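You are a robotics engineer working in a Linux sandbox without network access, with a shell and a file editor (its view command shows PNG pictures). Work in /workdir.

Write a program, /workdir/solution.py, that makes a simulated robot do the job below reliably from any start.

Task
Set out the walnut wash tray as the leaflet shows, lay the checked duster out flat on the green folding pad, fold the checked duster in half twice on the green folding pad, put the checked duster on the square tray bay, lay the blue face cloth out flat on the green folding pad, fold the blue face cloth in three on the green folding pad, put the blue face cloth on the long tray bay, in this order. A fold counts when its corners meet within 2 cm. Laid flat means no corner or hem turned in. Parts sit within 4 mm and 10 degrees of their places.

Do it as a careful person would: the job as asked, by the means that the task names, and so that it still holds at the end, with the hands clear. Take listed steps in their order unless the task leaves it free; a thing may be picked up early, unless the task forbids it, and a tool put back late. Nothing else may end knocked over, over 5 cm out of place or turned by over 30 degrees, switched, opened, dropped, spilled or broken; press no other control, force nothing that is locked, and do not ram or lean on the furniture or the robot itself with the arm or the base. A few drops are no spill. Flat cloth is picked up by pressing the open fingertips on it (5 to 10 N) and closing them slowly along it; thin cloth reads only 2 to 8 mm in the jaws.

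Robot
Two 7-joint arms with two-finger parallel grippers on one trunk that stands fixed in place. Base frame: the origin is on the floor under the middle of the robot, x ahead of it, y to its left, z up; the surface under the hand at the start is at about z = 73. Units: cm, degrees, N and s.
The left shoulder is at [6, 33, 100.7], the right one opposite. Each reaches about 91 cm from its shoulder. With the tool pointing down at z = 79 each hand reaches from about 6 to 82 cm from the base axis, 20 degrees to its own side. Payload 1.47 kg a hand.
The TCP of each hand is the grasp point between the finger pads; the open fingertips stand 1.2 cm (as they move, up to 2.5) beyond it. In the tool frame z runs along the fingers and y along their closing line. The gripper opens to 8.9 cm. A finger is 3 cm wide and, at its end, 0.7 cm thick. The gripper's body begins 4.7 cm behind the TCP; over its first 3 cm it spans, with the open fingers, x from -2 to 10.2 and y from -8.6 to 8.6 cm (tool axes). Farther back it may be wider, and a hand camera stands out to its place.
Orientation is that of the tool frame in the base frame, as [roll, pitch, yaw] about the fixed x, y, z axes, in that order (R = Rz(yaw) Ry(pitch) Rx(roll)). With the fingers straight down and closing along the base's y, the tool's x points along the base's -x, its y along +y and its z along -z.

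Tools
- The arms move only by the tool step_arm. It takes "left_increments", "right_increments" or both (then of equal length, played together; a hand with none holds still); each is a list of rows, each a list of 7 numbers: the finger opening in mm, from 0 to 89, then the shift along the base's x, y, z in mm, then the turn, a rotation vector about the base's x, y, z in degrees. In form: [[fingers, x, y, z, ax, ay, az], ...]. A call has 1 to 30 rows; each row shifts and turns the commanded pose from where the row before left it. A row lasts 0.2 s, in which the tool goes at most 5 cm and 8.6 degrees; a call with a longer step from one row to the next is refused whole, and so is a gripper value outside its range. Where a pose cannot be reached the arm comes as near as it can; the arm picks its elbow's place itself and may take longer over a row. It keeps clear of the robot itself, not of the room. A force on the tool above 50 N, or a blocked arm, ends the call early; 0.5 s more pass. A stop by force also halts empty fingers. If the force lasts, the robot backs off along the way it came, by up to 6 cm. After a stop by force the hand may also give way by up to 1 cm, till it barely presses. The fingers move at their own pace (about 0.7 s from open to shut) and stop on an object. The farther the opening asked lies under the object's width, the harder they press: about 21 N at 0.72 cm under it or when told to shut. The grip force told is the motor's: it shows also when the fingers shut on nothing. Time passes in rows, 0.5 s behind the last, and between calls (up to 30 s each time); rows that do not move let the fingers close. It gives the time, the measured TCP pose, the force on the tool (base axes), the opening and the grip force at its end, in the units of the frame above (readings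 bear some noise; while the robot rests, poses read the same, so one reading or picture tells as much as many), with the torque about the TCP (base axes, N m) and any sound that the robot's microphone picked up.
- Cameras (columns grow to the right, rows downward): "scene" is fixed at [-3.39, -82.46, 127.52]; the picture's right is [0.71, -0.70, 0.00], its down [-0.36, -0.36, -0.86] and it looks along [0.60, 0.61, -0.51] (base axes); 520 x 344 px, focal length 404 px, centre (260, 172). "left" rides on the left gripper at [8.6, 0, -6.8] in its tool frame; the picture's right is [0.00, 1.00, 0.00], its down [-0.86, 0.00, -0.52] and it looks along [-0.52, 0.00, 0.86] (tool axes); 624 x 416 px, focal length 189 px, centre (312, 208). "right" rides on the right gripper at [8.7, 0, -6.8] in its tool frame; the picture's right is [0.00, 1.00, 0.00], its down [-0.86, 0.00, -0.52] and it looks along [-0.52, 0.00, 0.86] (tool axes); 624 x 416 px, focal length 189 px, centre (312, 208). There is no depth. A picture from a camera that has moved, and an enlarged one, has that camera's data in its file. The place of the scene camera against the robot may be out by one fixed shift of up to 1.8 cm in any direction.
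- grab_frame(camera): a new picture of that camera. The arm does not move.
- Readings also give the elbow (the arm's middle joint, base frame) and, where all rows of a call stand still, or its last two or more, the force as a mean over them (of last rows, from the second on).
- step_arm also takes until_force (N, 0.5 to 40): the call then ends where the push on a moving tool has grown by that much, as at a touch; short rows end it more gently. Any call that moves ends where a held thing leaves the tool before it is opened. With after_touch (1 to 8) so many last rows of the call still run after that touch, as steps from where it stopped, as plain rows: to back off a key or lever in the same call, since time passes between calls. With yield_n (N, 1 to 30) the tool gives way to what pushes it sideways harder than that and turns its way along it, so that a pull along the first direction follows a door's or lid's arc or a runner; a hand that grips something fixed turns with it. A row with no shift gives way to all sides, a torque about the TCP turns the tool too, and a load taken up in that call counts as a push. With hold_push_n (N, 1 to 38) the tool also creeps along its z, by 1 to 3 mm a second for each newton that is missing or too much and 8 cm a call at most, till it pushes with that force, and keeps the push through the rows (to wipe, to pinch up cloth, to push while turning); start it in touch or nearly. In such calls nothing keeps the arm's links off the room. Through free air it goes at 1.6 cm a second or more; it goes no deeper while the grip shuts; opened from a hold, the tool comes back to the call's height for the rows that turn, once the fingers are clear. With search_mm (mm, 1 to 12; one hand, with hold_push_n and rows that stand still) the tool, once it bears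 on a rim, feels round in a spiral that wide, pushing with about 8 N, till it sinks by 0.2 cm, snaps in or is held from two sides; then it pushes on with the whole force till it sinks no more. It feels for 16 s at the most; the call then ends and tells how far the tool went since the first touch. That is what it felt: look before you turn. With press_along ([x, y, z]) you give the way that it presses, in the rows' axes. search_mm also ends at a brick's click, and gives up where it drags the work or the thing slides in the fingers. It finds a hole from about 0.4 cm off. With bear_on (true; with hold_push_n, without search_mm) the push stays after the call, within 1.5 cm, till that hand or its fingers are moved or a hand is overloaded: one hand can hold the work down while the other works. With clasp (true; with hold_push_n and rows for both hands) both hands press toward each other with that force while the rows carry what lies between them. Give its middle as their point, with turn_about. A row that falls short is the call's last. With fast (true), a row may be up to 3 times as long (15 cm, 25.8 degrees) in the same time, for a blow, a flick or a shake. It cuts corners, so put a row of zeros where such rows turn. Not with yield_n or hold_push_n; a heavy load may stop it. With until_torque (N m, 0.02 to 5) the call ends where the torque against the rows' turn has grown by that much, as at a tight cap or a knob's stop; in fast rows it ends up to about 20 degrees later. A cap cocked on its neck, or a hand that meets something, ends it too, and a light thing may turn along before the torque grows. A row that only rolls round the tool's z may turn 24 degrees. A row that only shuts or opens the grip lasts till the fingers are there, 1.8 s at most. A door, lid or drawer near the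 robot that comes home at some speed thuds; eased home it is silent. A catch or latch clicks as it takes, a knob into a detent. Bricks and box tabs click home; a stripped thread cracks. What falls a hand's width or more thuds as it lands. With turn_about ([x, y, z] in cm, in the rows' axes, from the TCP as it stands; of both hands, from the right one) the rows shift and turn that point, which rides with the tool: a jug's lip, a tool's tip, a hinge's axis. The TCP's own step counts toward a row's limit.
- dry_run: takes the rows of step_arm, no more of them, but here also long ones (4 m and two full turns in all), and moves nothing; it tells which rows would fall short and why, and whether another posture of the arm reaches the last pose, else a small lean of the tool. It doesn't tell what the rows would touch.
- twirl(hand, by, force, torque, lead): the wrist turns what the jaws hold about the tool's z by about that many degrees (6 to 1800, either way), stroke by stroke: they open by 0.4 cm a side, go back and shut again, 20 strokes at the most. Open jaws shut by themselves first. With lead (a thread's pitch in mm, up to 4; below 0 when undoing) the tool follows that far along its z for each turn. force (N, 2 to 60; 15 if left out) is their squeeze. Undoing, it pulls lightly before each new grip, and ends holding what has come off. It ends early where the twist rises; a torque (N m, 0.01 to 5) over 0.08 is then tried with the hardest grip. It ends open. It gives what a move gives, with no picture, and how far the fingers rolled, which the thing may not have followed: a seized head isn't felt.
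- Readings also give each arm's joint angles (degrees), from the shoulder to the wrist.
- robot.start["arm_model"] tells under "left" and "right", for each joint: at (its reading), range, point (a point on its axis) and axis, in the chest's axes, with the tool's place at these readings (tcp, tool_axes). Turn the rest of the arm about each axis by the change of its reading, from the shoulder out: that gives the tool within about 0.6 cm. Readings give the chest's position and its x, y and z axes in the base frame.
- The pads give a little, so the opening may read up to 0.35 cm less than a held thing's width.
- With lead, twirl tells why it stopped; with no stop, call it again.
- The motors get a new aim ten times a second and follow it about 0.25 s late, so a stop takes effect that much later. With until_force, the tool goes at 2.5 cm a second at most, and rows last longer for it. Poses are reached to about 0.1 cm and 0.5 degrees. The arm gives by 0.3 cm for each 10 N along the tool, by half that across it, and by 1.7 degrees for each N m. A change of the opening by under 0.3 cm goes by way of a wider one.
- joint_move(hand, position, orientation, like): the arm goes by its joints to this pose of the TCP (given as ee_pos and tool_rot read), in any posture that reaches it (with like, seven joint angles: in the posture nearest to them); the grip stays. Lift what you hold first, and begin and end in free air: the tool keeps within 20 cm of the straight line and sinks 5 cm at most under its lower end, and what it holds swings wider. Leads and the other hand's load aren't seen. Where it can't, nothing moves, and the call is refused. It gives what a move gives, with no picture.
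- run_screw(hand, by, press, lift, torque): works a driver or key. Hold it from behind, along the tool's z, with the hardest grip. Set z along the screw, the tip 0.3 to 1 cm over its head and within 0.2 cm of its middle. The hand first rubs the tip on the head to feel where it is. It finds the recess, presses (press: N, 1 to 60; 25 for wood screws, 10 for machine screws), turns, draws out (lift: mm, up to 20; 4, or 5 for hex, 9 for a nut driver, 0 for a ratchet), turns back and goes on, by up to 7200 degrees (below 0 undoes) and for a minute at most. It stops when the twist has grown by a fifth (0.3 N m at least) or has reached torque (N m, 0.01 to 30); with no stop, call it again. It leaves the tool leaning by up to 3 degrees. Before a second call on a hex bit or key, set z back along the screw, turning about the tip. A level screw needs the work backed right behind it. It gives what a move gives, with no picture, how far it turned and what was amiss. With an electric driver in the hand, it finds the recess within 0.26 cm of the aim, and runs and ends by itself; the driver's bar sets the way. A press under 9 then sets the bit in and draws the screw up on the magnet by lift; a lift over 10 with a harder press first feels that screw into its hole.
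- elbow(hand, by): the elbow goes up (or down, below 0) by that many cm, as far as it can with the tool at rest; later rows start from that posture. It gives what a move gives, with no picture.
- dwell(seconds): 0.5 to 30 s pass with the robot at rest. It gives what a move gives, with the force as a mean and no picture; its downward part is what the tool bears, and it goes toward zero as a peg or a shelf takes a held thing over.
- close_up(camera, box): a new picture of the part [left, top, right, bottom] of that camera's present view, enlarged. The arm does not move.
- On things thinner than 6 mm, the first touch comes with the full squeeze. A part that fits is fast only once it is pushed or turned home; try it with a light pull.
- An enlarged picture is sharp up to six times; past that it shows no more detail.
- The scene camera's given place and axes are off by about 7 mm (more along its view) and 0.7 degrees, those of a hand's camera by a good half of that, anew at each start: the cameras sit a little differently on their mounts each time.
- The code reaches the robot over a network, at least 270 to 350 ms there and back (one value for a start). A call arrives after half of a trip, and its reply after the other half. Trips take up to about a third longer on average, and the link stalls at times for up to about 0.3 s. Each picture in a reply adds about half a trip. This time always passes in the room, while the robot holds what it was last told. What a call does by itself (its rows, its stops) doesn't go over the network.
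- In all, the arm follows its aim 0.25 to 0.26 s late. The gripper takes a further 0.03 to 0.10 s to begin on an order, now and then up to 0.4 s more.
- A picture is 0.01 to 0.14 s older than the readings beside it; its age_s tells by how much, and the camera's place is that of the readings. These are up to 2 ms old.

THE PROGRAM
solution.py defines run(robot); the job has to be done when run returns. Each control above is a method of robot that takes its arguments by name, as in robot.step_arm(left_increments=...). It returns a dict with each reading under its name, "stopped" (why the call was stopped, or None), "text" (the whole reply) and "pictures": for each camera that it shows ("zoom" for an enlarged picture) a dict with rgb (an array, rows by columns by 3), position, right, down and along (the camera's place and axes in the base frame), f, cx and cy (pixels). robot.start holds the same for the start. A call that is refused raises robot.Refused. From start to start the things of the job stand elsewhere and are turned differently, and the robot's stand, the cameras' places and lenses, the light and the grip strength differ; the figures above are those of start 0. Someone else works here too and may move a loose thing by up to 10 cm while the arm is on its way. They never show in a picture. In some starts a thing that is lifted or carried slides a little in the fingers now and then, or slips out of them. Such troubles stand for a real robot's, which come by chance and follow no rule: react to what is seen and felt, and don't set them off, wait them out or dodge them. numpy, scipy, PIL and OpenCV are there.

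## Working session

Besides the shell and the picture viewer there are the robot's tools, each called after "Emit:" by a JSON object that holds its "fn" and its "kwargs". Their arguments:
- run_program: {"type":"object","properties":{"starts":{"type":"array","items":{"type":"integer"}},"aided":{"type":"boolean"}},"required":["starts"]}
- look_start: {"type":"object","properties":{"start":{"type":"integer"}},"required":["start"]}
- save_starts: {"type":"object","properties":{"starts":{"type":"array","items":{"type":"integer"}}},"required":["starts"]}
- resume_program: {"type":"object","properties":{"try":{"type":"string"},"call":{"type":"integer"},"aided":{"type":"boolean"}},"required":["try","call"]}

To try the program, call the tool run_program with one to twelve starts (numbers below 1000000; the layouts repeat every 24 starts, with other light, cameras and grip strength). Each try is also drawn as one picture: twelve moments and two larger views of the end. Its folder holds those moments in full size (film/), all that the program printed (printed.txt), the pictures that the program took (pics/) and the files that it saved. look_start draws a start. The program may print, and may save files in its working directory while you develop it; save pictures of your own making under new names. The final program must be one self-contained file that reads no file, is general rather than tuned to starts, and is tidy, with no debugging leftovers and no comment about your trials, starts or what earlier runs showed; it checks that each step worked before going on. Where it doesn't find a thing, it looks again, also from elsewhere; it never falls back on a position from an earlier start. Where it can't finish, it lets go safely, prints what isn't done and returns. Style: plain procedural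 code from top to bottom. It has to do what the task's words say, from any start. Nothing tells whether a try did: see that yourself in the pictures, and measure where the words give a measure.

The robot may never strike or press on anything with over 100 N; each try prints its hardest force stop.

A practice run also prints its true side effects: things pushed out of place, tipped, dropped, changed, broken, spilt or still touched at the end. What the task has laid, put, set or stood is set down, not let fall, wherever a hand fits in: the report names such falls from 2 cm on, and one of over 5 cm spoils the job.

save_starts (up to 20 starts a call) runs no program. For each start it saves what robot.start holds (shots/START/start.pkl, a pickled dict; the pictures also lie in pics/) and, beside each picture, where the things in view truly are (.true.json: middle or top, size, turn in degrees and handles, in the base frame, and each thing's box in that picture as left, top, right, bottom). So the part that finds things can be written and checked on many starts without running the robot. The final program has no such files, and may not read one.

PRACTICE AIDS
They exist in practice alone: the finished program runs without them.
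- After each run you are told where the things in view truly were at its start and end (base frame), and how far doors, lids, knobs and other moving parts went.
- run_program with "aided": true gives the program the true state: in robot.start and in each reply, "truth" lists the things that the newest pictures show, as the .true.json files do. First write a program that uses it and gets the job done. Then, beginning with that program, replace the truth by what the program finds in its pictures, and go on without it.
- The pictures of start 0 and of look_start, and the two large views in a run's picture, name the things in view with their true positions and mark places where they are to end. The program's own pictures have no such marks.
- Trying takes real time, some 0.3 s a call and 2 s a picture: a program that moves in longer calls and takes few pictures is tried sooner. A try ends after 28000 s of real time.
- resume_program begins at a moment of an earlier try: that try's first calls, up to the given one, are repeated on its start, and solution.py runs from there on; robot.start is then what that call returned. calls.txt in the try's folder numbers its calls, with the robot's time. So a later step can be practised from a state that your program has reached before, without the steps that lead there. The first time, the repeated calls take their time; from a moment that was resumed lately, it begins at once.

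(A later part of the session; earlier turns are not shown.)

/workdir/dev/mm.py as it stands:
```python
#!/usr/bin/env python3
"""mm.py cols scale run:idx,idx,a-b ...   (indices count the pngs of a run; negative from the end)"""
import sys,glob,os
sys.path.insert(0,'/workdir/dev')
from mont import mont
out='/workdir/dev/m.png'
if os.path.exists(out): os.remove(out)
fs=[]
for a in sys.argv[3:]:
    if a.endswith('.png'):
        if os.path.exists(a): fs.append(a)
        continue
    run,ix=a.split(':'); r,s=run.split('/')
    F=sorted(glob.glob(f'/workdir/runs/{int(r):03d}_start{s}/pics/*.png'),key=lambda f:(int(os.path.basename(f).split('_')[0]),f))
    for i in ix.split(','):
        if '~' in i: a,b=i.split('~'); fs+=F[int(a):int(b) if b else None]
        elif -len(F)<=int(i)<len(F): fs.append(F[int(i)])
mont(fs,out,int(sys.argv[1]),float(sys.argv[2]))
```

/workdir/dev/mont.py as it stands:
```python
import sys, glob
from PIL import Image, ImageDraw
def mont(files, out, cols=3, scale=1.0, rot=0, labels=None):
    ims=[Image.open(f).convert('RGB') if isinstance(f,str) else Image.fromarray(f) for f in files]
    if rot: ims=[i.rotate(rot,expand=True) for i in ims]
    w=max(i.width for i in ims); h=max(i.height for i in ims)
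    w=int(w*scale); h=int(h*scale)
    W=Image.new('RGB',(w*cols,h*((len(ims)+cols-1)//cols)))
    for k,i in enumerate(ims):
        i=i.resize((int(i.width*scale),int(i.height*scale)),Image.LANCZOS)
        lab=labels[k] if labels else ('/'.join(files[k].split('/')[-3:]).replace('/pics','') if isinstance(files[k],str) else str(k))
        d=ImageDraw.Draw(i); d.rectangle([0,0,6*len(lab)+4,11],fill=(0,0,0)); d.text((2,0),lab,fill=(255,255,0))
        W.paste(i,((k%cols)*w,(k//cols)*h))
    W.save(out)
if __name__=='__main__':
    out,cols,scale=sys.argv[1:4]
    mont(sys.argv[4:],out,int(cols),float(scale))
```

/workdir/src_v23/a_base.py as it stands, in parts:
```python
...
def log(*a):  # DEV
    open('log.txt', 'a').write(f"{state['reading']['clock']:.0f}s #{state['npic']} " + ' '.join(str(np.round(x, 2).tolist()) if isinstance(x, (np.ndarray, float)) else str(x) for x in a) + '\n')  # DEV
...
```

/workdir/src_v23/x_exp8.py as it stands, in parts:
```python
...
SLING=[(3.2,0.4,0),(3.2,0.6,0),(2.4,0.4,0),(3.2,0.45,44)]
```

Emit:
{"fn": "run_program", "kwargs": {"starts": [8,12,4,5,10,6,2,11,7,15,22,9], "aided": true}}

```text
start 8: the program ran to its end; ended at 421 s after 154 calls; force stops 0; side effects: none; picture: runs/027_start8/film.png
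truly, at the start (base frame, cm): white soap dish middle [68.2, 4.1, 74.2], turned -159.0 degrees; lilac guest soap middle [68.0, 21.8, 74.2], turned 152.0 degrees; teal tooth mug middle [73.0, -12.9, 77.2], turned 51.0 degrees; green shampoo bottle middle [75.9, -27.5, 76.6], turned 88.0 degrees; orange shower gel bottle middle [72.3, -21.7, 76.6], turned -19.0 degrees; pink lotion bottle middle [65.3, -15.8, 76.6], turned -162.0 degrees; checked duster middle [43.5, 33.2, 75.0]; green folding pad top [45.5, 3.5, 73.3], turned 90.0 degrees; square tray bay top [39.3, -26.2, 73.6], turned 90.0 degrees; blue face cloth middle [59.8, 29.3, 74.7]; long tray bay top [45.5, -41.6, 73.6], turned 90.0 degrees
truly, at the end (base frame, cm): white soap dish middle [68.2, 4.1, 74.2], turned -159.0 degrees; lilac guest soap middle [68.0, 21.8, 74.2], turned 152.0 degrees; teal tooth mug middle [73.0, -12.9, 77.2], turned 51.0 degrees; green shampoo bottle middle [75.9, -27.5, 76.6], turned 88.0 degrees; orange shower gel bottle middle [72.3, -21.7, 76.6], turned -19.0 degrees; pink lotion bottle middle [65.3, -15.8, 76.6], turned -162.0 degrees; checked duster middle [43.5, 33.2, 75.0]; green folding pad top [45.5, 3.5, 73.3], turned 90.0 degrees; square tray bay top [39.3, -26.2, 73.6], turned 90.0 degrees; blue face cloth middle [45.0, 1.9, 74.1]; long tray bay top [45.5, -41.6, 73.6], turned 90.0 degrees; walnut wash tray middle [45.5, -32.5, 73.9], turned -90.0 degrees

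start 12: the program ran to its end; ended at 698 s after 262 calls; force stops 0; side effects: none; picture: runs/027_start12/film.png
truly, at the start (base frame, cm): white soap dish middle [76.2, 3.2, 74.2], turned -67.0 degrees; lilac guest soap middle [76.2, 17.0, 74.2], turned 43.0 degrees; teal tooth mug middle [77.1, -10.6, 77.2], turned 40.0 degrees; green shampoo bottle middle [73.1, -41.7, 76.6], turned 14.0 degrees; orange shower gel bottle middle [75.4, -25.6, 76.6], turned -162.0 degrees; pink lotion bottle middle [70.1, -5.6, 76.6], turned 92.0 degrees; checked duster middle [36.3, 26.4, 74.4]; green folding pad top [50.5, -1.5, 73.3], turned 90.0 degrees; square tray bay top [44.3, -31.2, 73.6], turned 90.0 degrees; blue face cloth middle [60.4, 28.7, 75.2]; long tray bay top [50.5, -46.6, 73.6], turned 90.0 degrees; walnut wash tray middle [50.5, -37.5, 73.9], turned -90.0 degrees; wash tray leaflet middle [92.9, -5.0, 86.3], turned -90.0 degrees
truly, at the end (base frame, cm): white soap dish middle [76.2, 3.2, 74.2], turned -67.0 degrees; lilac guest soap middle [76.2, 17.0, 74.2], turned 43.0 degrees; teal tooth mug middle [77.1, -10.6, 77.2], turned 40.0 degrees; green shampoo bottle middle [73.1, -41.7, 76.6], turned 14.0 degrees; orange shower gel bottle middle [75.4, -25.6, 76.6], turned -162.0 degrees; pink lotion bottle middle [70.1, -5.6, 76.6], turned 92.0 degrees; checked duster middle [36.3, 26.4, 74.4]; green folding pad top [50.5, -1.5, 73.3], turned 90.0 degrees; square tray bay top [44.3, -31.2, 73.6], turned 90.0 degrees; blue face cloth middle [50.3, -2.1, 74.5]; long tray bay top [50.5, -46.6, 73.6], turned 90.0 degrees; walnut wash tray middle [50.5, -37.5, 73.9], turned -90.0 degrees

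start 4: the program ran to its end; ended at 478 s after 178 calls; force stops 0; side effects: none; picture: runs/027_start4/film.png
truly, at the start (base frame, cm): white soap dish middle [68.6, 9.7, 74.2], turned 95.0 degrees; lilac guest soap middle [70.3, -6.7, 74.2], turned 148.0 degrees; teal tooth mug middle [71.3, -29.8, 77.2], turned 175.0 degrees; green shampoo bottle middle [67.8, -20.2, 76.6], turned -129.0 degrees; orange shower gel bottle middle [67.0, -39.1, 76.6], turned -18.0 degrees; pink lotion bottle middle [73.1, 1.2, 76.6], turned 86.0 degrees; checked duster middle [40.0, 30.1, 75.2]; green folding pad top [45.5, -1.5, 73.3], turned 90.0 degrees; square tray bay top [39.3, -31.2, 73.6], turned 90.0 degrees; blue face cloth middle [65.7, 31.2, 74.9]; long tray bay top [45.5, -46.6, 73.6], turned 90.0 degrees; walnut wash tray middle [45.5, -37.5, 73.9], turned -90.0 degrees
truly, at the end (base frame, cm): white soap dish middle [68.6, 9.7, 74.2], turned 95.0 degrees; lilac guest soap middle [70.3, -6.7, 74.2], turned 148.0 degrees; teal tooth mug middle [71.3, -29.8, 77.2], turned 175.0 degrees; green shampoo bottle middle [67.8, -20.2, 76.6], turned -129.0 degrees; orange shower gel bottle middle [67.0, -39.1, 76.6], turned -18.0 degrees; pink lotion bottle middle [73.1, 1.2, 76.6], turned 86.0 degrees; checked duster middle [40.0, 30.1, 75.2]; green folding pad top [45.5, -1.5, 73.3], turned 90.0 degrees; square tray bay top [39.3, -31.2, 73.6], turned 90.0 degrees; blue face cloth middle [45.8, -1.3, 74.3]; long tray bay top [45.5, -46.6, 73.6], turned 90.0 degrees; walnut wash tray middle [45.5, -37.5, 73.9], turned -90.0 degrees

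start 5: the program ran to its end; ended at 432 s after 158 calls; force stops 0; side effects: none; picture: runs/027_start5/film.png
truly, at the start (base frame, cm): white soap dish middle [63.7, -1.0, 74.2], turned -78.0 degrees; lilac guest soap middle [64.8, 14.9, 74.2], turned -172.0 degrees; teal tooth mug middle [64.5, -15.6, 77.2], turned -166.0 degrees; green shampoo bottle middle [67.9, -23.6, 76.6], turned 143.0 degrees; orange shower gel bottle middle [59.9, -36.1, 76.6], turned -115.0 degrees; pink lotion bottle middle [71.8, -34.2, 76.6], turned -104.0 degrees; checked duster middle [27.2, 24.7, 74.5]; green folding pad top [40.5, -1.5, 73.3], turned 90.0 degrees; square tray bay top [34.3, -31.2, 73.6], turned 90.0 degrees; blue face cloth middle [50.0, 35.5, 74.9]; long tray bay top [40.5, -46.6, 73.6], turned 90.0 degrees; walnut wash tray middle [40.5, -37.5, 73.9], turned -90.0 degrees; wash tray leaflet middle [82.1, -2.0, 86.3], turned -88.0 degrees
truly, at the end (base frame, cm): white soap dish middle [63.7, -1.0, 74.2], turned -78.0 degrees; lilac guest soap middle [64.8, 14.9, 74.2], turned -172.0 degrees; teal tooth mug middle [64.5, -15.6, 77.2], turned -166.0 degrees; green shampoo bottle middle [67.9, -23.6, 76.6], turned 143.0 degrees; orange shower gel bottle middle [59.9, -36.1, 76.6], turned -115.0 degrees; pink lotion bottle middle [71.8, -34.2, 76.6], turned -104.0 degrees; checked duster middle [27.2, 24.7, 74.5]; green folding pad top [40.5, -1.5, 73.3], turned 90.0 degrees; square tray bay top [34.3, -31.2, 73.6], turned 90.0 degrees; blue face cloth middle [42.3, -2.5, 74.3]; long tray bay top [40.5, -46.6, 73.6], turned 90.0 degrees; walnut wash tray middle [40.5, -37.5, 73.9], turned -90.0 degrees

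start 10: the program ran to its end; ended at 753 s after 273 calls; force stops 0; side effects: none; picture: runs/027_start10/film.png
truly, at the start (base frame, cm): white soap dish middle [69.2, 15.5, 74.2], turned -91.0 degrees; lilac guest soap middle [68.0, 28.4, 74.2], turned -153.0 degrees; teal tooth mug middle [68.7, 5.6, 77.2], turned -169.0 degrees; green shampoo bottle middle [65.4, -18.7, 76.6], turned -118.0 degrees; orange shower gel bottle middle [67.2, -8.0, 76.6], turned 25.0 degrees; pink lotion bottle middle [71.5, -22.2, 76.6], turned 118.0 degrees; checked duster middle [33.9, 35.1, 75.4]; green folding pad top [45.5, 8.5, 73.3], turned 90.0 degrees; square tray bay top [39.3, -21.2, 73.6], turned 90.0 degrees; blue face cloth middle [57.3, 44.7, 75.0]; long tray bay top [45.5, -36.6, 73.6], turned 90.0 degrees; walnut wash tray middle [45.5, -27.5, 73.9], turned -90.0 degrees; wash tray leaflet middle [85.9, 3.7, 86.3], turned -88.0 degrees
truly, at the end (base frame, cm): white soap dish middle [69.2, 15.5, 74.2], turned -91.0 degrees; lilac guest soap middle [68.0, 28.4, 74.2], turned -153.0 degrees; teal tooth mug middle [68.7, 5.6, 77.2], turned -169.0 degrees; green shampoo bottle middle [65.4, -18.7, 76.6], turned -118.0 degrees; orange shower gel bottle middle [67.2, -8.0, 76.6], turned 25.0 degrees; pink lotion bottle middle [71.5, -22.2, 76.6], turned 118.0 degrees; checked duster middle [33.8, 35.2, 75.2]; green folding pad top [45.5, 8.5, 73.3], turned 90.0 degrees; square tray bay top [39.3, -21.2, 73.6], turned 90.0 degrees; blue face cloth middle [45.3, 8.9, 74.2]; long tray bay top [45.5, -36.6, 73.6], turned 90.0 degrees; walnut wash tray middle [45.5, -27.5, 73.9], turned -90.0 degrees

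start 6: the program ran to its end; ended at 634 s after 235 calls; force stops 0; side effects: none; picture: runs/027_start6/film.png
truly, at the start (base frame, cm): white soap dish middle [64.3, -10.0, 74.2], turned 43.0 degrees; lilac guest soap middle [64.3, 14.9, 74.2], turned 59.0 degrees; teal tooth mug middle [70.3, -34.8, 77.2], turned 148.0 degrees; green shampoo bottle middle [59.6, -46.0, 76.6], turned 169.0 degrees; orange shower gel bottle middle [62.0, -34.5, 76.6], turned -148.0 degrees; pink lotion bottle middle [63.5, -25.3, 76.6], turned -48.0 degrees; checked duster middle [28.4, 24.2, 75.0]; green folding pad top [40.5, -6.5, 73.3], turned 90.0 degrees; square tray bay top [34.3, -36.2, 73.6], turned 90.0 degrees; blue face cloth middle [51.2, 27.5, 75.4]; long tray bay top [40.5, -51.6, 73.6], turned 90.0 degrees; walnut wash tray middle [40.5, -42.5, 73.9], turned -90.0 degrees
truly, at the end (base frame, cm): white soap dish middle [64.3, -10.0, 74.2], turned 43.0 degrees; lilac guest soap middle [64.3, 14.9, 74.2], turned 59.0 degrees; teal tooth mug middle [70.3, -34.8, 77.2], turned 148.0 degrees; green shampoo bottle middle [59.6, -46.0, 76.6], turned 169.0 degrees; orange shower gel bottle middle [62.0, -34.5, 76.6], turned -148.0 degrees; pink lotion bottle middle [63.5, -25.3, 76.6], turned -48.0 degrees; checked duster middle [28.4, 24.2, 75.0]; green folding pad top [40.5, -6.5, 73.3], turned 90.0 degrees; square tray bay top [34.3, -36.2, 73.6], turned 90.0 degrees; blue face cloth middle [41.9, -7.3, 74.3]; long tray bay top [40.5, -51.6, 73.6], turned 90.0 degrees; walnut wash tray middle [40.5, -42.5, 73.9], turned -90.0 degrees

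start 2: the program ran to its end; ended at 690 s after 262 calls; force stops 0; side effects: none; picture: runs/027_start2/film.png
truly, at the start (base frame, cm): white soap dish middle [68.3, 12.1, 74.2], turned -98.0 degrees; lilac guest soap middle [62.5, 27.7, 74.2], turned 56.0 degrees; teal tooth mug middle [66.5, -12.3, 77.2], turned -39.0 degrees; green shampoo bottle middle [65.5, -20.2, 76.6], turned -61.0 degrees; orange shower gel bottle middle [61.4, -5.0, 76.6], turned 177.0 degrees; pink lotion bottle middle [65.6, 3.7, 76.6], turned 81.0 degrees; checked duster middle [27.2, 39.6, 75.0]; green folding pad top [40.5, 8.5, 73.3], turned 90.0 degrees; square tray bay top [34.3, -21.2, 73.6], turned 90.0 degrees; blue face cloth middle [45.9, 36.1, 74.8]; long tray bay top [40.5, -36.6, 73.6], turned 90.0 degrees; walnut wash tray middle [40.5, -27.5, 73.9], turned -90.0 degrees
truly, at the end (base frame, cm): white soap dish middle [68.3, 12.1, 74.2], turned -98.0 degrees; lilac guest soap middle [62.5, 27.7, 74.2], turned 56.0 degrees; teal tooth mug middle [66.5, -12.3, 77.2], turned -39.0 degrees; green shampoo bottle middle [65.5, -20.2, 76.6], turned -61.0 degrees; orange shower gel bottle middle [61.4, -5.0, 76.6], turned 177.0 degrees; pink lotion bottle middle [65.6, 3.7, 76.6], turned 81.0 degrees; checked duster middle [27.2, 39.6, 75.0]; green folding pad top [40.5, 8.5, 73.3], turned 90.0 degrees; square tray bay top [34.3, -21.2, 73.6], turned 90.0 degrees; blue face cloth middle [41.1, 8.8, 74.3]; long tray bay top [40.5, -36.6, 73.6], turned 90.0 degrees; walnut wash tray middle [40.5, -27.5, 73.9], turned -90.0 degrees

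start 11: the program ran to its end; ended at 786 s after 293 calls; force stops 1, the hardest at 50 N; side effects: none; picture: runs/027_start11/film.png
truly, at the start (base frame, cm): white soap dish middle [65.4, 15.7, 74.2], turned 30.0 degrees; lilac guest soap middle [64.9, 26.6, 74.2], turned -21.0 degrees; teal tooth mug middle [68.0, 0.2, 77.2], turned 16.0 degrees; green shampoo bottle middle [63.5, -16.7, 76.6], turned -123.0 degrees; orange shower gel bottle middle [67.6, -27.8, 76.6], turned 117.0 degrees; pink lotion bottle middle [66.9, -8.4, 76.6], turned 116.0 degrees; checked duster middle [36.3, 31.1, 75.1]; green folding pad top [40.5, 8.5, 73.3], turned 90.0 degrees; square tray bay top [34.3, -21.2, 73.6], turned 90.0 degrees; blue face cloth middle [57.1, 39.1, 75.1]; long tray bay top [40.5, -36.6, 73.6], turned 90.0 degrees; walnut wash tray middle [40.5, -27.5, 73.9], turned -90.0 degrees
truly, at the end (base frame, cm): white soap dish middle [62.8, 16.2, 74.2], turned 31.0 degrees; lilac guest soap middle [64.9, 26.6, 74.2], turned -21.0 degrees; teal tooth mug middle [68.0, 0.2, 77.2], turned 16.0 degrees; green shampoo bottle middle [63.5, -16.7, 76.6], turned -123.0 degrees; orange shower gel bottle middle [67.6, -27.8, 76.6], turned 117.0 degrees; pink lotion bottle middle [66.9, -8.4, 76.6], turned 116.0 degrees; checked duster middle [36.2, 31.1, 75.0]; green folding pad top [40.5, 8.5, 73.3], turned 90.0 degrees; square tray bay top [34.3, -21.2, 73.6], turned 90.0 degrees; blue face cloth middle [41.2, 8.9, 74.2]; long tray bay top [40.5, -36.6, 73.6], turned 90.0 degrees; walnut wash tray middle [40.5, -27.5, 73.9], turned -90.0 degrees

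start 7: the program ran to its end; ended at 540 s after 206 calls; force stops 0; side effects: none; picture: runs/027_start7/film.png
truly, at the start (base frame, cm): white soap dish middle [70.5, 9.1, 74.2], turned 20.0 degrees; lilac guest soap middle [72.4, 22.7, 74.2], turned -38.0 degrees; teal tooth mug middle [72.5, -7.2, 77.2], turned -80.0 degrees; green shampoo bottle middle [67.2, -22.6, 76.6], turned -173.0 degrees; orange shower gel bottle middle [70.0, -39.1, 76.6], turned -28.0 degrees; pink lotion bottle middle [66.6, -16.7, 76.6], turned 102.0 degrees; checked duster middle [37.4, 34.1, 74.8]; green folding pad top [45.5, 3.5, 73.3], turned 90.0 degrees; square tray bay top [39.3, -26.2, 73.6], turned 90.0 degrees; blue face cloth middle [57.0, 33.1, 75.1]; long tray bay top [45.5, -41.6, 73.6], turned 90.0 degrees; walnut wash tray middle [45.5, -32.5, 73.9], turned -90.0 degrees
truly, at the end (base frame, cm): white soap dish middle [70.5, 9.1, 74.2], turned 20.0 degrees; lilac guest soap middle [72.4, 22.7, 74.2], turned -38.0 degrees; teal tooth mug middle [72.5, -7.2, 77.2], turned -80.0 degrees; green shampoo bottle middle [67.2, -22.6, 76.6], turned -173.0 degrees; orange shower gel bottle middle [70.0, -39.1, 76.6], turned -28.0 degrees; pink lotion bottle middle [66.6, -16.7, 76.6], turned 102.0 degrees; checked duster middle [37.4, 34.1, 74.8]; green folding pad top [45.5, 3.5, 73.3], turned 90.0 degrees; square tray bay top [39.3, -26.2, 73.6], turned 90.0 degrees; blue face cloth middle [45.8, 3.4, 74.3]; long tray bay top [45.5, -41.6, 73.6], turned 90.0 degrees; walnut wash tray middle [45.5, -32.5, 73.9], turned -90.0 degrees

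start 15: the program ran to its end; ended at 498 s after 186 calls; force stops 0; side effects: none; picture: runs/027_start15/film.png
truly, at the start (base frame, cm): white soap dish middle [74.0, 14.0, 74.2], turned -99.0 degrees; lilac guest soap middle [74.9, 30.2, 74.2], turned -43.0 degrees; teal tooth mug middle [72.7, 2.6, 77.2], turned -93.0 degrees; green shampoo bottle middle [70.3, -13.8, 76.6], turned -130.0 degrees; orange shower gel bottle middle [69.8, -5.9, 76.6], turned -35.0 degrees; pink lotion bottle middle [77.5, -11.1, 76.6], turned 18.0 degrees; checked duster middle [34.3, 34.3, 72.8]; green folding pad top [50.5, 8.5, 73.3], turned 90.0 degrees; square tray bay top [44.3, -21.2, 73.6], turned 90.0 degrees; blue face cloth middle [59.0, 43.8, 75.1]; long tray bay top [50.5, -36.6, 73.6], turned 90.0 degrees; walnut wash tray middle [50.5, -27.5, 73.9], turned -90.0 degrees
truly, at the end (base frame, cm): white soap dish middle [74.0, 14.0, 74.2], turned -99.0 degrees; lilac guest soap middle [74.9, 30.2, 74.2], turned -43.0 degrees; teal tooth mug middle [73.5, 2.3, 77.2], turned -92.0 degrees; green shampoo bottle middle [70.3, -13.8, 76.6], turned -130.0 degrees; orange shower gel bottle middle [69.8, -5.9, 76.6], turned -35.0 degrees; pink lotion bottle middle [77.5, -11.1, 76.6], turned 18.0 degrees; checked duster middle [34.3, 34.3, 72.8]; green folding pad top [50.5, 8.5, 73.3], turned 90.0 degrees; square tray bay top [44.3, -21.2, 73.6], turned 90.0 degrees; blue face cloth middle [50.2, 9.2, 74.4]; long tray bay top [50.5, -36.6, 73.6], turned 90.0 degrees; walnut wash tray middle [50.5, -27.5, 73.9], turned -90.0 degrees

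start 22: the program ran to its end; ended at 586 s after 220 calls; force stops 0; side effects: none; picture: runs/027_start22/film.png
truly, at the start (base frame, cm): white soap dish middle [75.2, 8.2, 74.2], turned -83.0 degrees; lilac guest soap middle [75.4, 18.2, 74.2], turned -156.0 degrees; teal tooth mug middle [76.7, -2.0, 77.2], turned 38.0 degrees; green shampoo bottle middle [77.5, -31.7, 76.6], turned -106.0 degrees; orange shower gel bottle middle [70.9, -9.1, 76.6], turned 172.0 degrees; pink lotion bottle middle [70.7, -16.5, 76.6], turned -92.0 degrees; checked duster middle [39.6, 30.5, 74.6]; green folding pad top [50.5, 3.5, 73.3], turned 90.0 degrees; square tray bay top [44.3, -26.2, 73.6], turned 90.0 degrees; blue face cloth middle [60.5, 32.4, 75.2]; long tray bay top [50.5, -41.6, 73.6], turned 90.0 degrees; walnut wash tray middle [50.5, -32.5, 73.9], turned -90.0 degrees; wash tray leaflet middle [92.9, 0.0, 86.3], turned -90.0 degrees
truly, at the end (base frame, cm): white soap dish middle [75.2, 8.2, 74.2], turned -83.0 degrees; lilac guest soap middle [75.4, 18.2, 74.2], turned -156.0 degrees; teal tooth mug middle [76.7, -2.0, 77.2], turned 38.0 degrees; green shampoo bottle middle [77.5, -31.7, 76.6], turned -106.0 degrees; orange shower gel bottle middle [71.1, -9.1, 76.6], turned 170.0 degrees; pink lotion bottle middle [70.7, -16.5, 76.6], turned -92.0 degrees; checked duster middle [39.6, 30.5, 74.6]; green folding pad top [50.5, 3.5, 73.3], turned 90.0 degrees; square tray bay top [44.3, -26.2, 73.6], turned 90.0 degrees; blue face cloth middle [49.8, 4.3, 74.2]; long tray bay top [50.5, -41.6, 73.6], turned 90.0 degrees; walnut wash tray middle [50.5, -32.5, 73.9], turned -90.0 degrees

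start 9: the program ran to its end; ended at 278 s after 104 calls; force stops 1, the hardest at 50 N; side effects: none; picture: runs/027_start9/film.png
truly, at the start (base frame, cm): white soap dish middle [64.0, -3.2, 74.2], turned -88.0 degrees; lilac guest soap middle [65.4, 14.7, 74.2], turned -119.0 degrees; teal tooth mug middle [64.0, -14.0, 77.2], turned -90.0 degrees; green shampoo bottle middle [64.8, -28.9, 76.6], turned 1.0 degrees; orange shower gel bottle middle [60.8, -21.3, 76.6], turned -75.0 degrees; pink lotion bottle middle [65.4, -41.3, 76.6], turned 48.0 degrees; checked duster middle [34.4, 17.6, 74.7]; green folding pad top [40.5, -6.5, 73.3], turned 90.0 degrees; square tray bay top [34.3, -36.2, 73.6], turned 90.0 degrees; blue face cloth middle [53.5, 23.2, 75.2]; long tray bay top [40.5, -51.6, 73.6], turned 90.0 degrees; walnut wash tray middle [40.5, -42.5, 73.9], turned -90.0 degrees; wash tray leaflet middle [82.4, -9.2, 86.3], turned -93.0 degrees
truly, at the end (base frame, cm): white soap dish middle [64.0, -3.2, 74.2], turned -88.0 degrees; lilac guest soap middle [65.4, 14.7, 74.2], turned -119.0 degrees; teal tooth mug middle [64.0, -14.1, 77.2], turned -90.0 degrees; green shampoo bottle middle [64.8, -28.9, 76.6], turned 1.0 degrees; orange shower gel bottle middle [60.8, -21.3, 76.6], turned -75.0 degrees; pink lotion bottle middle [65.4, -41.3, 76.6], turned 48.0 degrees; checked duster middle [34.4, 17.6, 74.7]; green folding pad top [40.5, -6.5, 73.3], turned 90.0 degrees; square tray bay top [34.3, -36.2, 73.6], turned 90.0 degrees; blue face cloth middle [41.5, -7.5, 73.7]; long tray bay top [40.5, -51.6, 73.6], turned 90.0 degrees; walnut wash tray middle [40.5, -42.5, 73.9], turned -90.0 degrees
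```

```bash
cd /workdir; for s in 8 12 4 5 10 6 2 11 7 15 22 9; do echo "== $s"; grep "LOOK\|HEAP\|RELAY\|SMOOTH\|WIPE\|CRUSH\|TROUBLE\|FOLD\|SLING\|lifted\|MISS" runs/027_start$s/log.txt | python3 -c "
import sys,re,ast
o=''
for l in sys.stdin:
    t,n,r=l.strip().split(' ',2)
    m=re.match(r'LOOK area (\d+) sides (\[.*?\]) gaps (\[.*?\])',r)
    if m:
        s=sorted(ast.literal_eval(m[2])); g=max(ast.literal_eval(m[3]))
        o+=f' {n}={m[1]}/{g}'+(f'({s[0]},{s[1]},{s[2]})' if s[1]<12 and s[2]>19 else '')
    elif r.startswith('[lifted]'): o+=' w'+','.join(re.findall(r' w([\d.]+)',r))
    elif r.startswith('TROUBLE'): o+=' '+r[:150]
    elif r.startswith('SLING'): o+=' SL'+r.split()[1]
    else: o+=' '+r.split()[0][:5]
print(o)"; done
```

```text
== 8
 #13=178/1.6 HEAP #21=547/0.7 SMOOT #22=634/0.6 CRUSH MISS MISS MISS #23=610/0.9 RELAY #24=610/0.7 SMOOT #25=635/0.6 FOLD #28=220/0.6(8.3,9.3,25.1) SL0 w0.48,1.09 #31=203/0.9(8.4,9.0,23.2) SL1 w0.8,1.15 #34=278/3.7
== 12
 #13=154/4.7 HEAP #27=445/3.0 VRELA #28=452/1.6 HEAP #39=488/2.4 RELAY MISS #40=521/1.1 VRELA #41=554/0.8 SMOOT #42=576/0.8 RELAY #43=583/1.1 SMOOT #44=612/1.3 WIPE #47=614/1.2 SMOOT #48=628/1.1 FOLD #51=211/0.3(8.1,8.9,24.5) SL1 w0.65,0.3 #54=208/0.8(8.2,8.8,24.3) SL2 w0.6,0.37 #57=201/1.5(8.3,9.4,21.9) SL3 w0.61,0.33 #60=176/1.5(8.3,8.9,20.9)
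== 4
 #13=183/2.9 HEAP #21=494/0.8 VRELA #22=610/1.3 WIPE #25=614/0.9 SMOOT #26=619/0.9 CRUSH #27=608/1.1 RELAY #28=614/1.1 SMOOT #29=637/0.5 FOLD #32=205/0.4(8.1,8.2,24.6) SL2 w0.35,0.64 #35=213/1.9(9.0,9.4,23.6) SL3 w1.21,0.5 #38=211/2.4(9.2,9.5,23.2) SL0 w0.6,1.0 #41=208/2.6(10.1,10.8,20.5)
== 5
 #13=176/1.9 HEAP #21=305/16.1 HEAP #29=479/1.1 VRELA #30=600/0.6 SMOOT #31=626/0.6 FOLD #34=203/0.3(7.8,7.9,25.4) SL3 w0.58,1.09 #37=204/2.0(9.3,9.4,22.3) SL0 w0.68,1.06 #40=188/2.3(8.6,10.1,19.8)
== 10
 #13=139/4.3 HEAP #22=534/1.8 VRELA #23=491/1.8 HEAP #35=268/4.3(9.1,11.6,23.5) HEAP #43=544/1.2 RELAY #44=549/1.7 SMOOT #45=575/1.7 VRELA #46=603/0.8 SMOOT #47=602/0.9 RELAY #48=597/1.0 SMOOT #49=601/0.6 VRELA #50=622/0.4 FOLD #53=214/0.5(8.5,8.7,24.8) SL0 w0.54,0.75 #56=185/2.1(8.9,9.3,19.5)
== 6
 #13=136/1.9 HEAP #24=550/0.6 SMOOT #25=615/0.3 SMOOT #26=632/0.3 CRUSH #27=573/2.4 RELAY #28=591/1.6 SMOOT #29=608/0.4 VRELA #30=601/1.0 SMOOT #31=595/1.4 RELAY #32=603/0.5 SMOOT #33=613/1.7 WIPE #36=615/1.5 SMOOT #37=629/0.8 FOLD #40=217/0.4(8.7,8.8,24.7) SL1 w1.17,0.77 #43=198/1.5(8.5,8.7,21.9) SL2 w0.5,0.58 #46=190/1.5(8.2,8.6,21.7) SL3 w0.59,0.46 #49=190/1.4(8.4,8.4,21.9) SL0 w0.61,0.44 #52=184/1.6(8.0,8.9,21.2)
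== 2
 #13=160/2.5 HEAP #25=509/1.3 VRELA #26=611/0.8 SMOOT #27=619/1.1 WIPE #30=628/0.4 CRUSH #31=556/4.0 RELAY #32=550/0.7 SMOOT #33=608/0.5 VRELA #34=552/1.8 SMOOT #35=576/1.2 RELAY #36=575/1.9 SMOOT #37=589/0.6 VRELA #38=603/1.6 SMOOT #39=607/1.1 WIPE #42=610/0.3 SMOOT #43=623/0.4 FOLD #46=205/0.8(8.1,8.2,25.2) SL2 w0.4,0.46 #49=200/1.4(8.5,8.5,23.3) SL3 w0.45,0.39 #52=186/1.0(8.4,8.5,21.7) SL0 w0.46,0.4 #55=185/2.4(8.4,9.6,21.2)
== 11
 #13=138/2.5 HEAP #24=250/15.4 HEAP #32=280/11.7 HEAP #40=297/16.0 HEAP #55=297/12.0 HEAP TROUBLE stopped in row 6 (left hand): the force on the tool passed its limit at 50 N (the readings are from after the stop); the commanded pose is now #56=295/12.0 HEAP #64=530/0.8 FOLD #67=225/1.0(8.8,10.0,24.0) SL3 w0.46,0.4 #70=215/1.4(9.5,10.1,21.4)
== 7
 #13=132/2.1 HEAP #27=267/1.8 HEAP #35=517/0.8 VRELA #36=602/0.8 SMOOT #37=612/0.6 SMOOT #38=629/0.3 FOLD #41=218/0.5(7.7,9.5,25.1) SL0 w0.72,0.43 #44=194/1.1(8.3,8.3,23.5) SL1 w0.69,0.36 #47=211/1.8(8.6,9.2,23.5) SL2 w1.16,0.41 #50=200/2.2(8.6,9.7,22.3) SL3 w0.55,0.82 #53=181/3.0(7.2,10.2,20.4)
== 15
 #13=134/4.1 HEAP #24=554/0.8 SMOOT #25=628/0.4 CRUSH #26=599/1.4 RELAY #27=568/1.2 SMOOT #28=618/0.6 FOLD #31=229/0.4(9.1,9.4,25.0) SL1 w0.68,0.35 #34=210/1.4(8.8,9.1,22.9) SL2 w0.66,0.41 #37=210/1.7(9.0,9.2,23.6) SL3 w0.41,0.38 #40=201/1.5(8.3,9.6,23.2) SL0 w0.51,0.46 #43=195/1.5(8.3,9.6,22.3) SL1 w0.48,0.38 #46=191/2.7(9.0,9.3,21.1)
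== 22
 #13=145/6.2 HEAP #25=563/1.0 SMOOT #26=587/0.4 VRELA #27=603/0.6 SMOOT #28=608/0.5 SMOOT #29=614/0.4 SMOOT #30=613/0.5 CRUSH #31=594/1.0 RELAY #32=628/1.0 SMOOT #33=625/1.1 WIPE #36=625/1.1 VRELA #37=625/1.0 SMOOT #38=627/0.8 FOLD #41=218/0.3(8.2,9.2,24.7) SL2 w0.65,0.65 #44=196/0.6(8.5,8.7,22.1) SL3 w0.82,0.64 #47=180/1.6(8.0,9.2,19.6)
== 9
 #13=146/2.1 HEAP MISS #21=583/0.7 SMOOT #22=623/0.2 CRUSH #23=582/0.7 RELAY TROUBLE stopped in row 17 (right hand): the force on the tool passed its limit at 50 N (the readings are from after the stop); the commanded pose is n
```

```bash
cd /workdir; cat > dev/sl.py <<'E'
import sys,re,glob
# sl.py run variant offs : picture indices of the sling tests
run=sys.argv[1]; out=[]
for f in sorted(glob.glob(f'/workdir/runs/{run}_start*/log.txt')):
    s=f.split('start')[1].split('/')[0]; j=0
    for l in open(f):
        m=re.match(r'\d+s #(\d+) SLING (\d)',l)
        if m:
            if m[2] in sys.argv[2] and (len(sys.argv)<5 or str(j) in sys.argv[4]): out.append(f"{run}/{s}:"+','.join(str(int(m[1])+int(o)) for o in sys.argv[3].split(',')))
            j+=1
print(*out)
E
python3 dev/mm.py 6 0.6 $(python3 dev/sl.py 027 0123 0,1,2 0)
```

```text
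(no output)
```

View /workdir/dev/m.png

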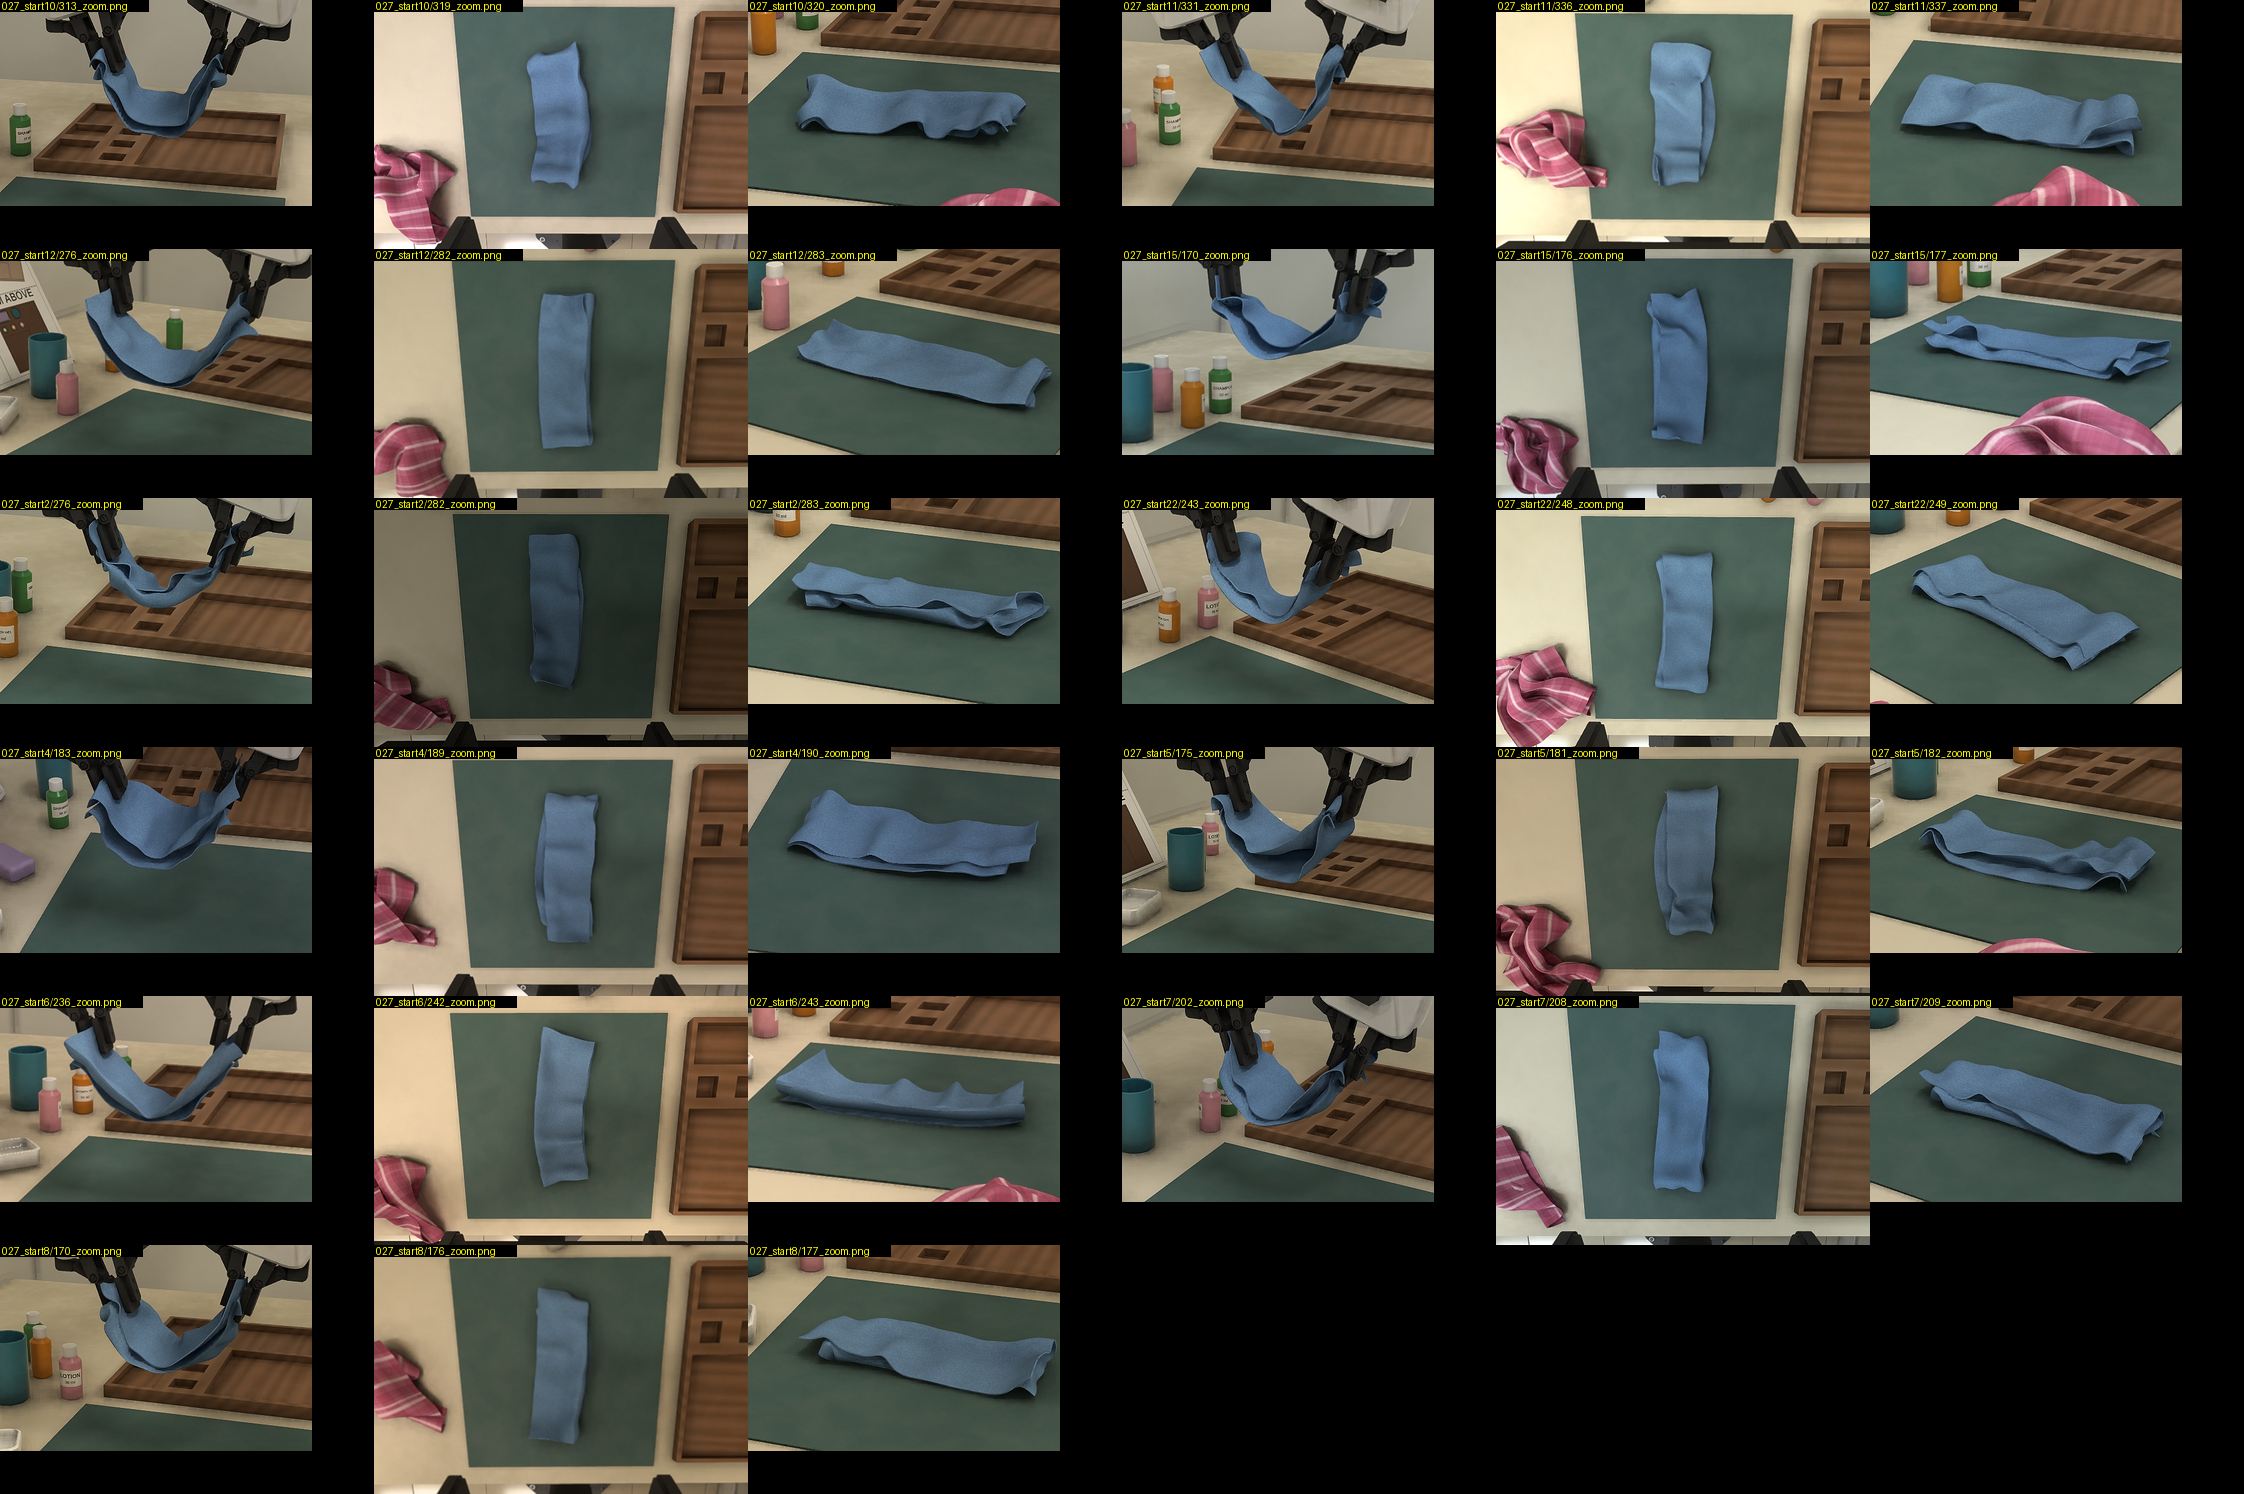

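```bash
cd /workdir; python3 dev/mm.py 6 0.62 $(python3 dev/sl.py 027 1 0) $(python3 dev/sl.py 027 2 0 123456) $(python3 dev/sl.py 027 0 0 123456) $(python3 dev/sl.py 027 3 0 123456); for v in 1 2 0 3; do python3 dev/sl.py 027 $v 0; done
```

```text
027/12:52 027/15:32 027/15:44 027/6:41 027/7:45 027/8:32
027/12:55 027/15:35 027/2:47 027/22:42 027/4:33 027/6:44 027/7:48
027/10:54 027/15:41 027/2:53 027/4:39 027/5:38 027/6:50 027/7:42 027/8:29
027/11:68 027/12:58 027/15:38 027/2:50 027/22:45 027/4:36 027/5:35 027/6:47 027/7:51
```

View /workdir/dev/m.png

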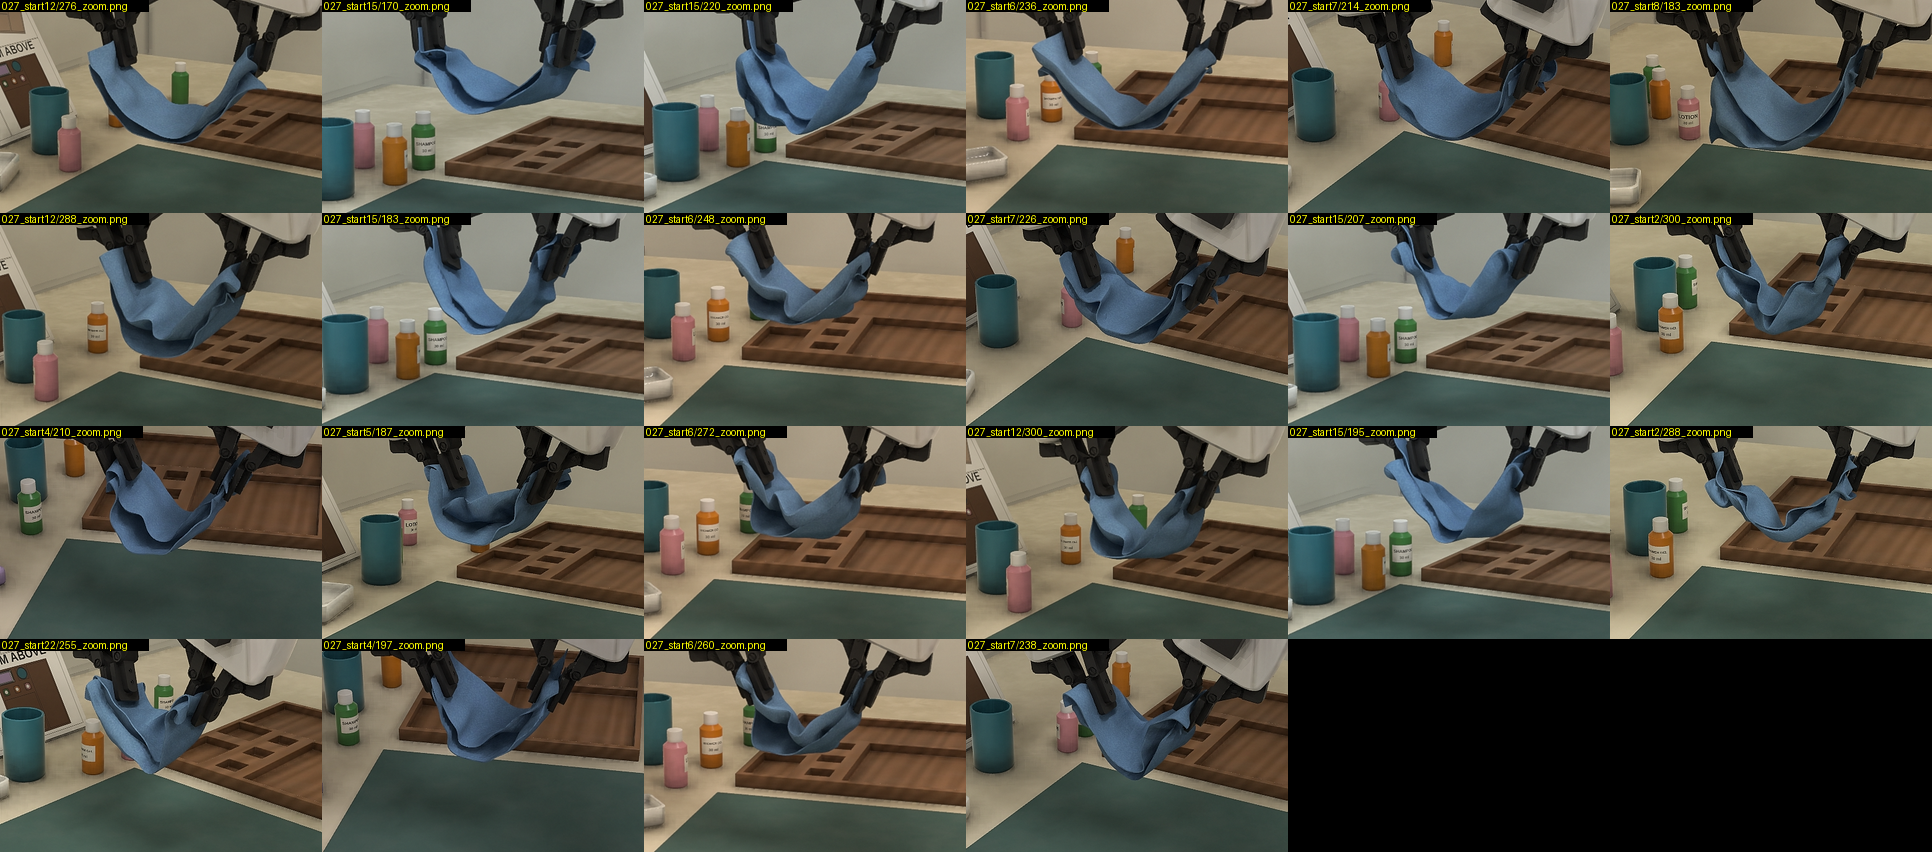

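```bash
cd /workdir; python3 dev/mm.py 4 0.7 027/12:43~47 027/4:21~25 027/6:32~36 027/2:26~30 027/22:32~36; grep -h "wiped" runs/027*/log.txt; grep -h TROUBLE -B3 runs/027_start9/log.txt runs/027_start11/log.txt | cut -c1-400
```

```text
539s #45 [wiped] rt=1290 L[40.09, 31.56, 104.09] w8.87 R[62.41, -11.84, 75.9] w4.14
255s #28 [wiped] rt=538 L[35.4, 41.42, 103.96] w8.88 R[50.96, -3.24, 75.91] w3.59
538s #40 [wiped] rt=1023 L[35.18, 41.6, 103.89] w8.89 R[53.63, -2.65, 75.95] w3.8
430s #34 [wiped] rt=874 L[39.88, 36.49, 104.27] w8.87 R[63.86, -8.08, 75.94] w3.72
214s #23 [wiped] rt=492 L[38.88, 9.32, 75.84] w4.2 R[39.98, -34.46, 103.99] w8.82
440s #34 [wiped] rt=897 L[28.43, 4.33, 75.78] w4.95 R[35.22, -39.6, 103.93] w8.88
258s #23 LOOK area 582 sides [22.3, 24.1, 24.8, 25.5] gaps [0.1, 0.7, 0.3, 0.5] mid [0.8, -0.9] K [(13, 10, 93, 0.6), (-11, 12, 89, 0.5), (-11, -13, 89, 0.5), (8, -14, 139, 6.6), (11, -13, 128, 4.1)]
258s #23 TRUE [[-10.8, -13.5, 0.1], [10.2, -14.4, 0.5], [13.2, 10.1, 0.9], [-10.8, 12.4, 0.1]] top 2.1
258s #23 RELAY
268s #23 TROUBLE stopped in row 17 (right hand): the force on the tool passed its limit at 50 N (the readings are from after the stop); the commanded pose is now the measured one ^^^^^^^^^^^^^^^^^^^^^^^^^^^^^^^^^^^^^^^^^^^^^^^^^^|  File "solution.py", line 230, in move|    raise Trouble(stopped)|<run_path>.Trouble: stopped in row 17 (right hand): the force on the tool passed its limit at 50 N (the
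--
596s #55 LOOK area 297 sides [17.5, 33.2, 17.5, 33.2] gaps [0.6, 10.7, 12.0, 1.1] mid [10.6, -6.5] K [(16, 12, 52, 4.7), (-7, -13, 30, 6.0), (16, -14, 79, 1.1)]
596s #55 TRUE [[-6.0, -13.1, 0.8], [15.3, -13.3, 1.6], [15.5, 9.5, 1.1], [15.1, 10.8, 1.3]] top 3.8
596s #55 HEAP
603s #55 TROUBLE stopped in row 6 (left hand): the force on the tool passed its limit at 50 N (the readings are from after the stop); the commanded pose is now the measured one
```

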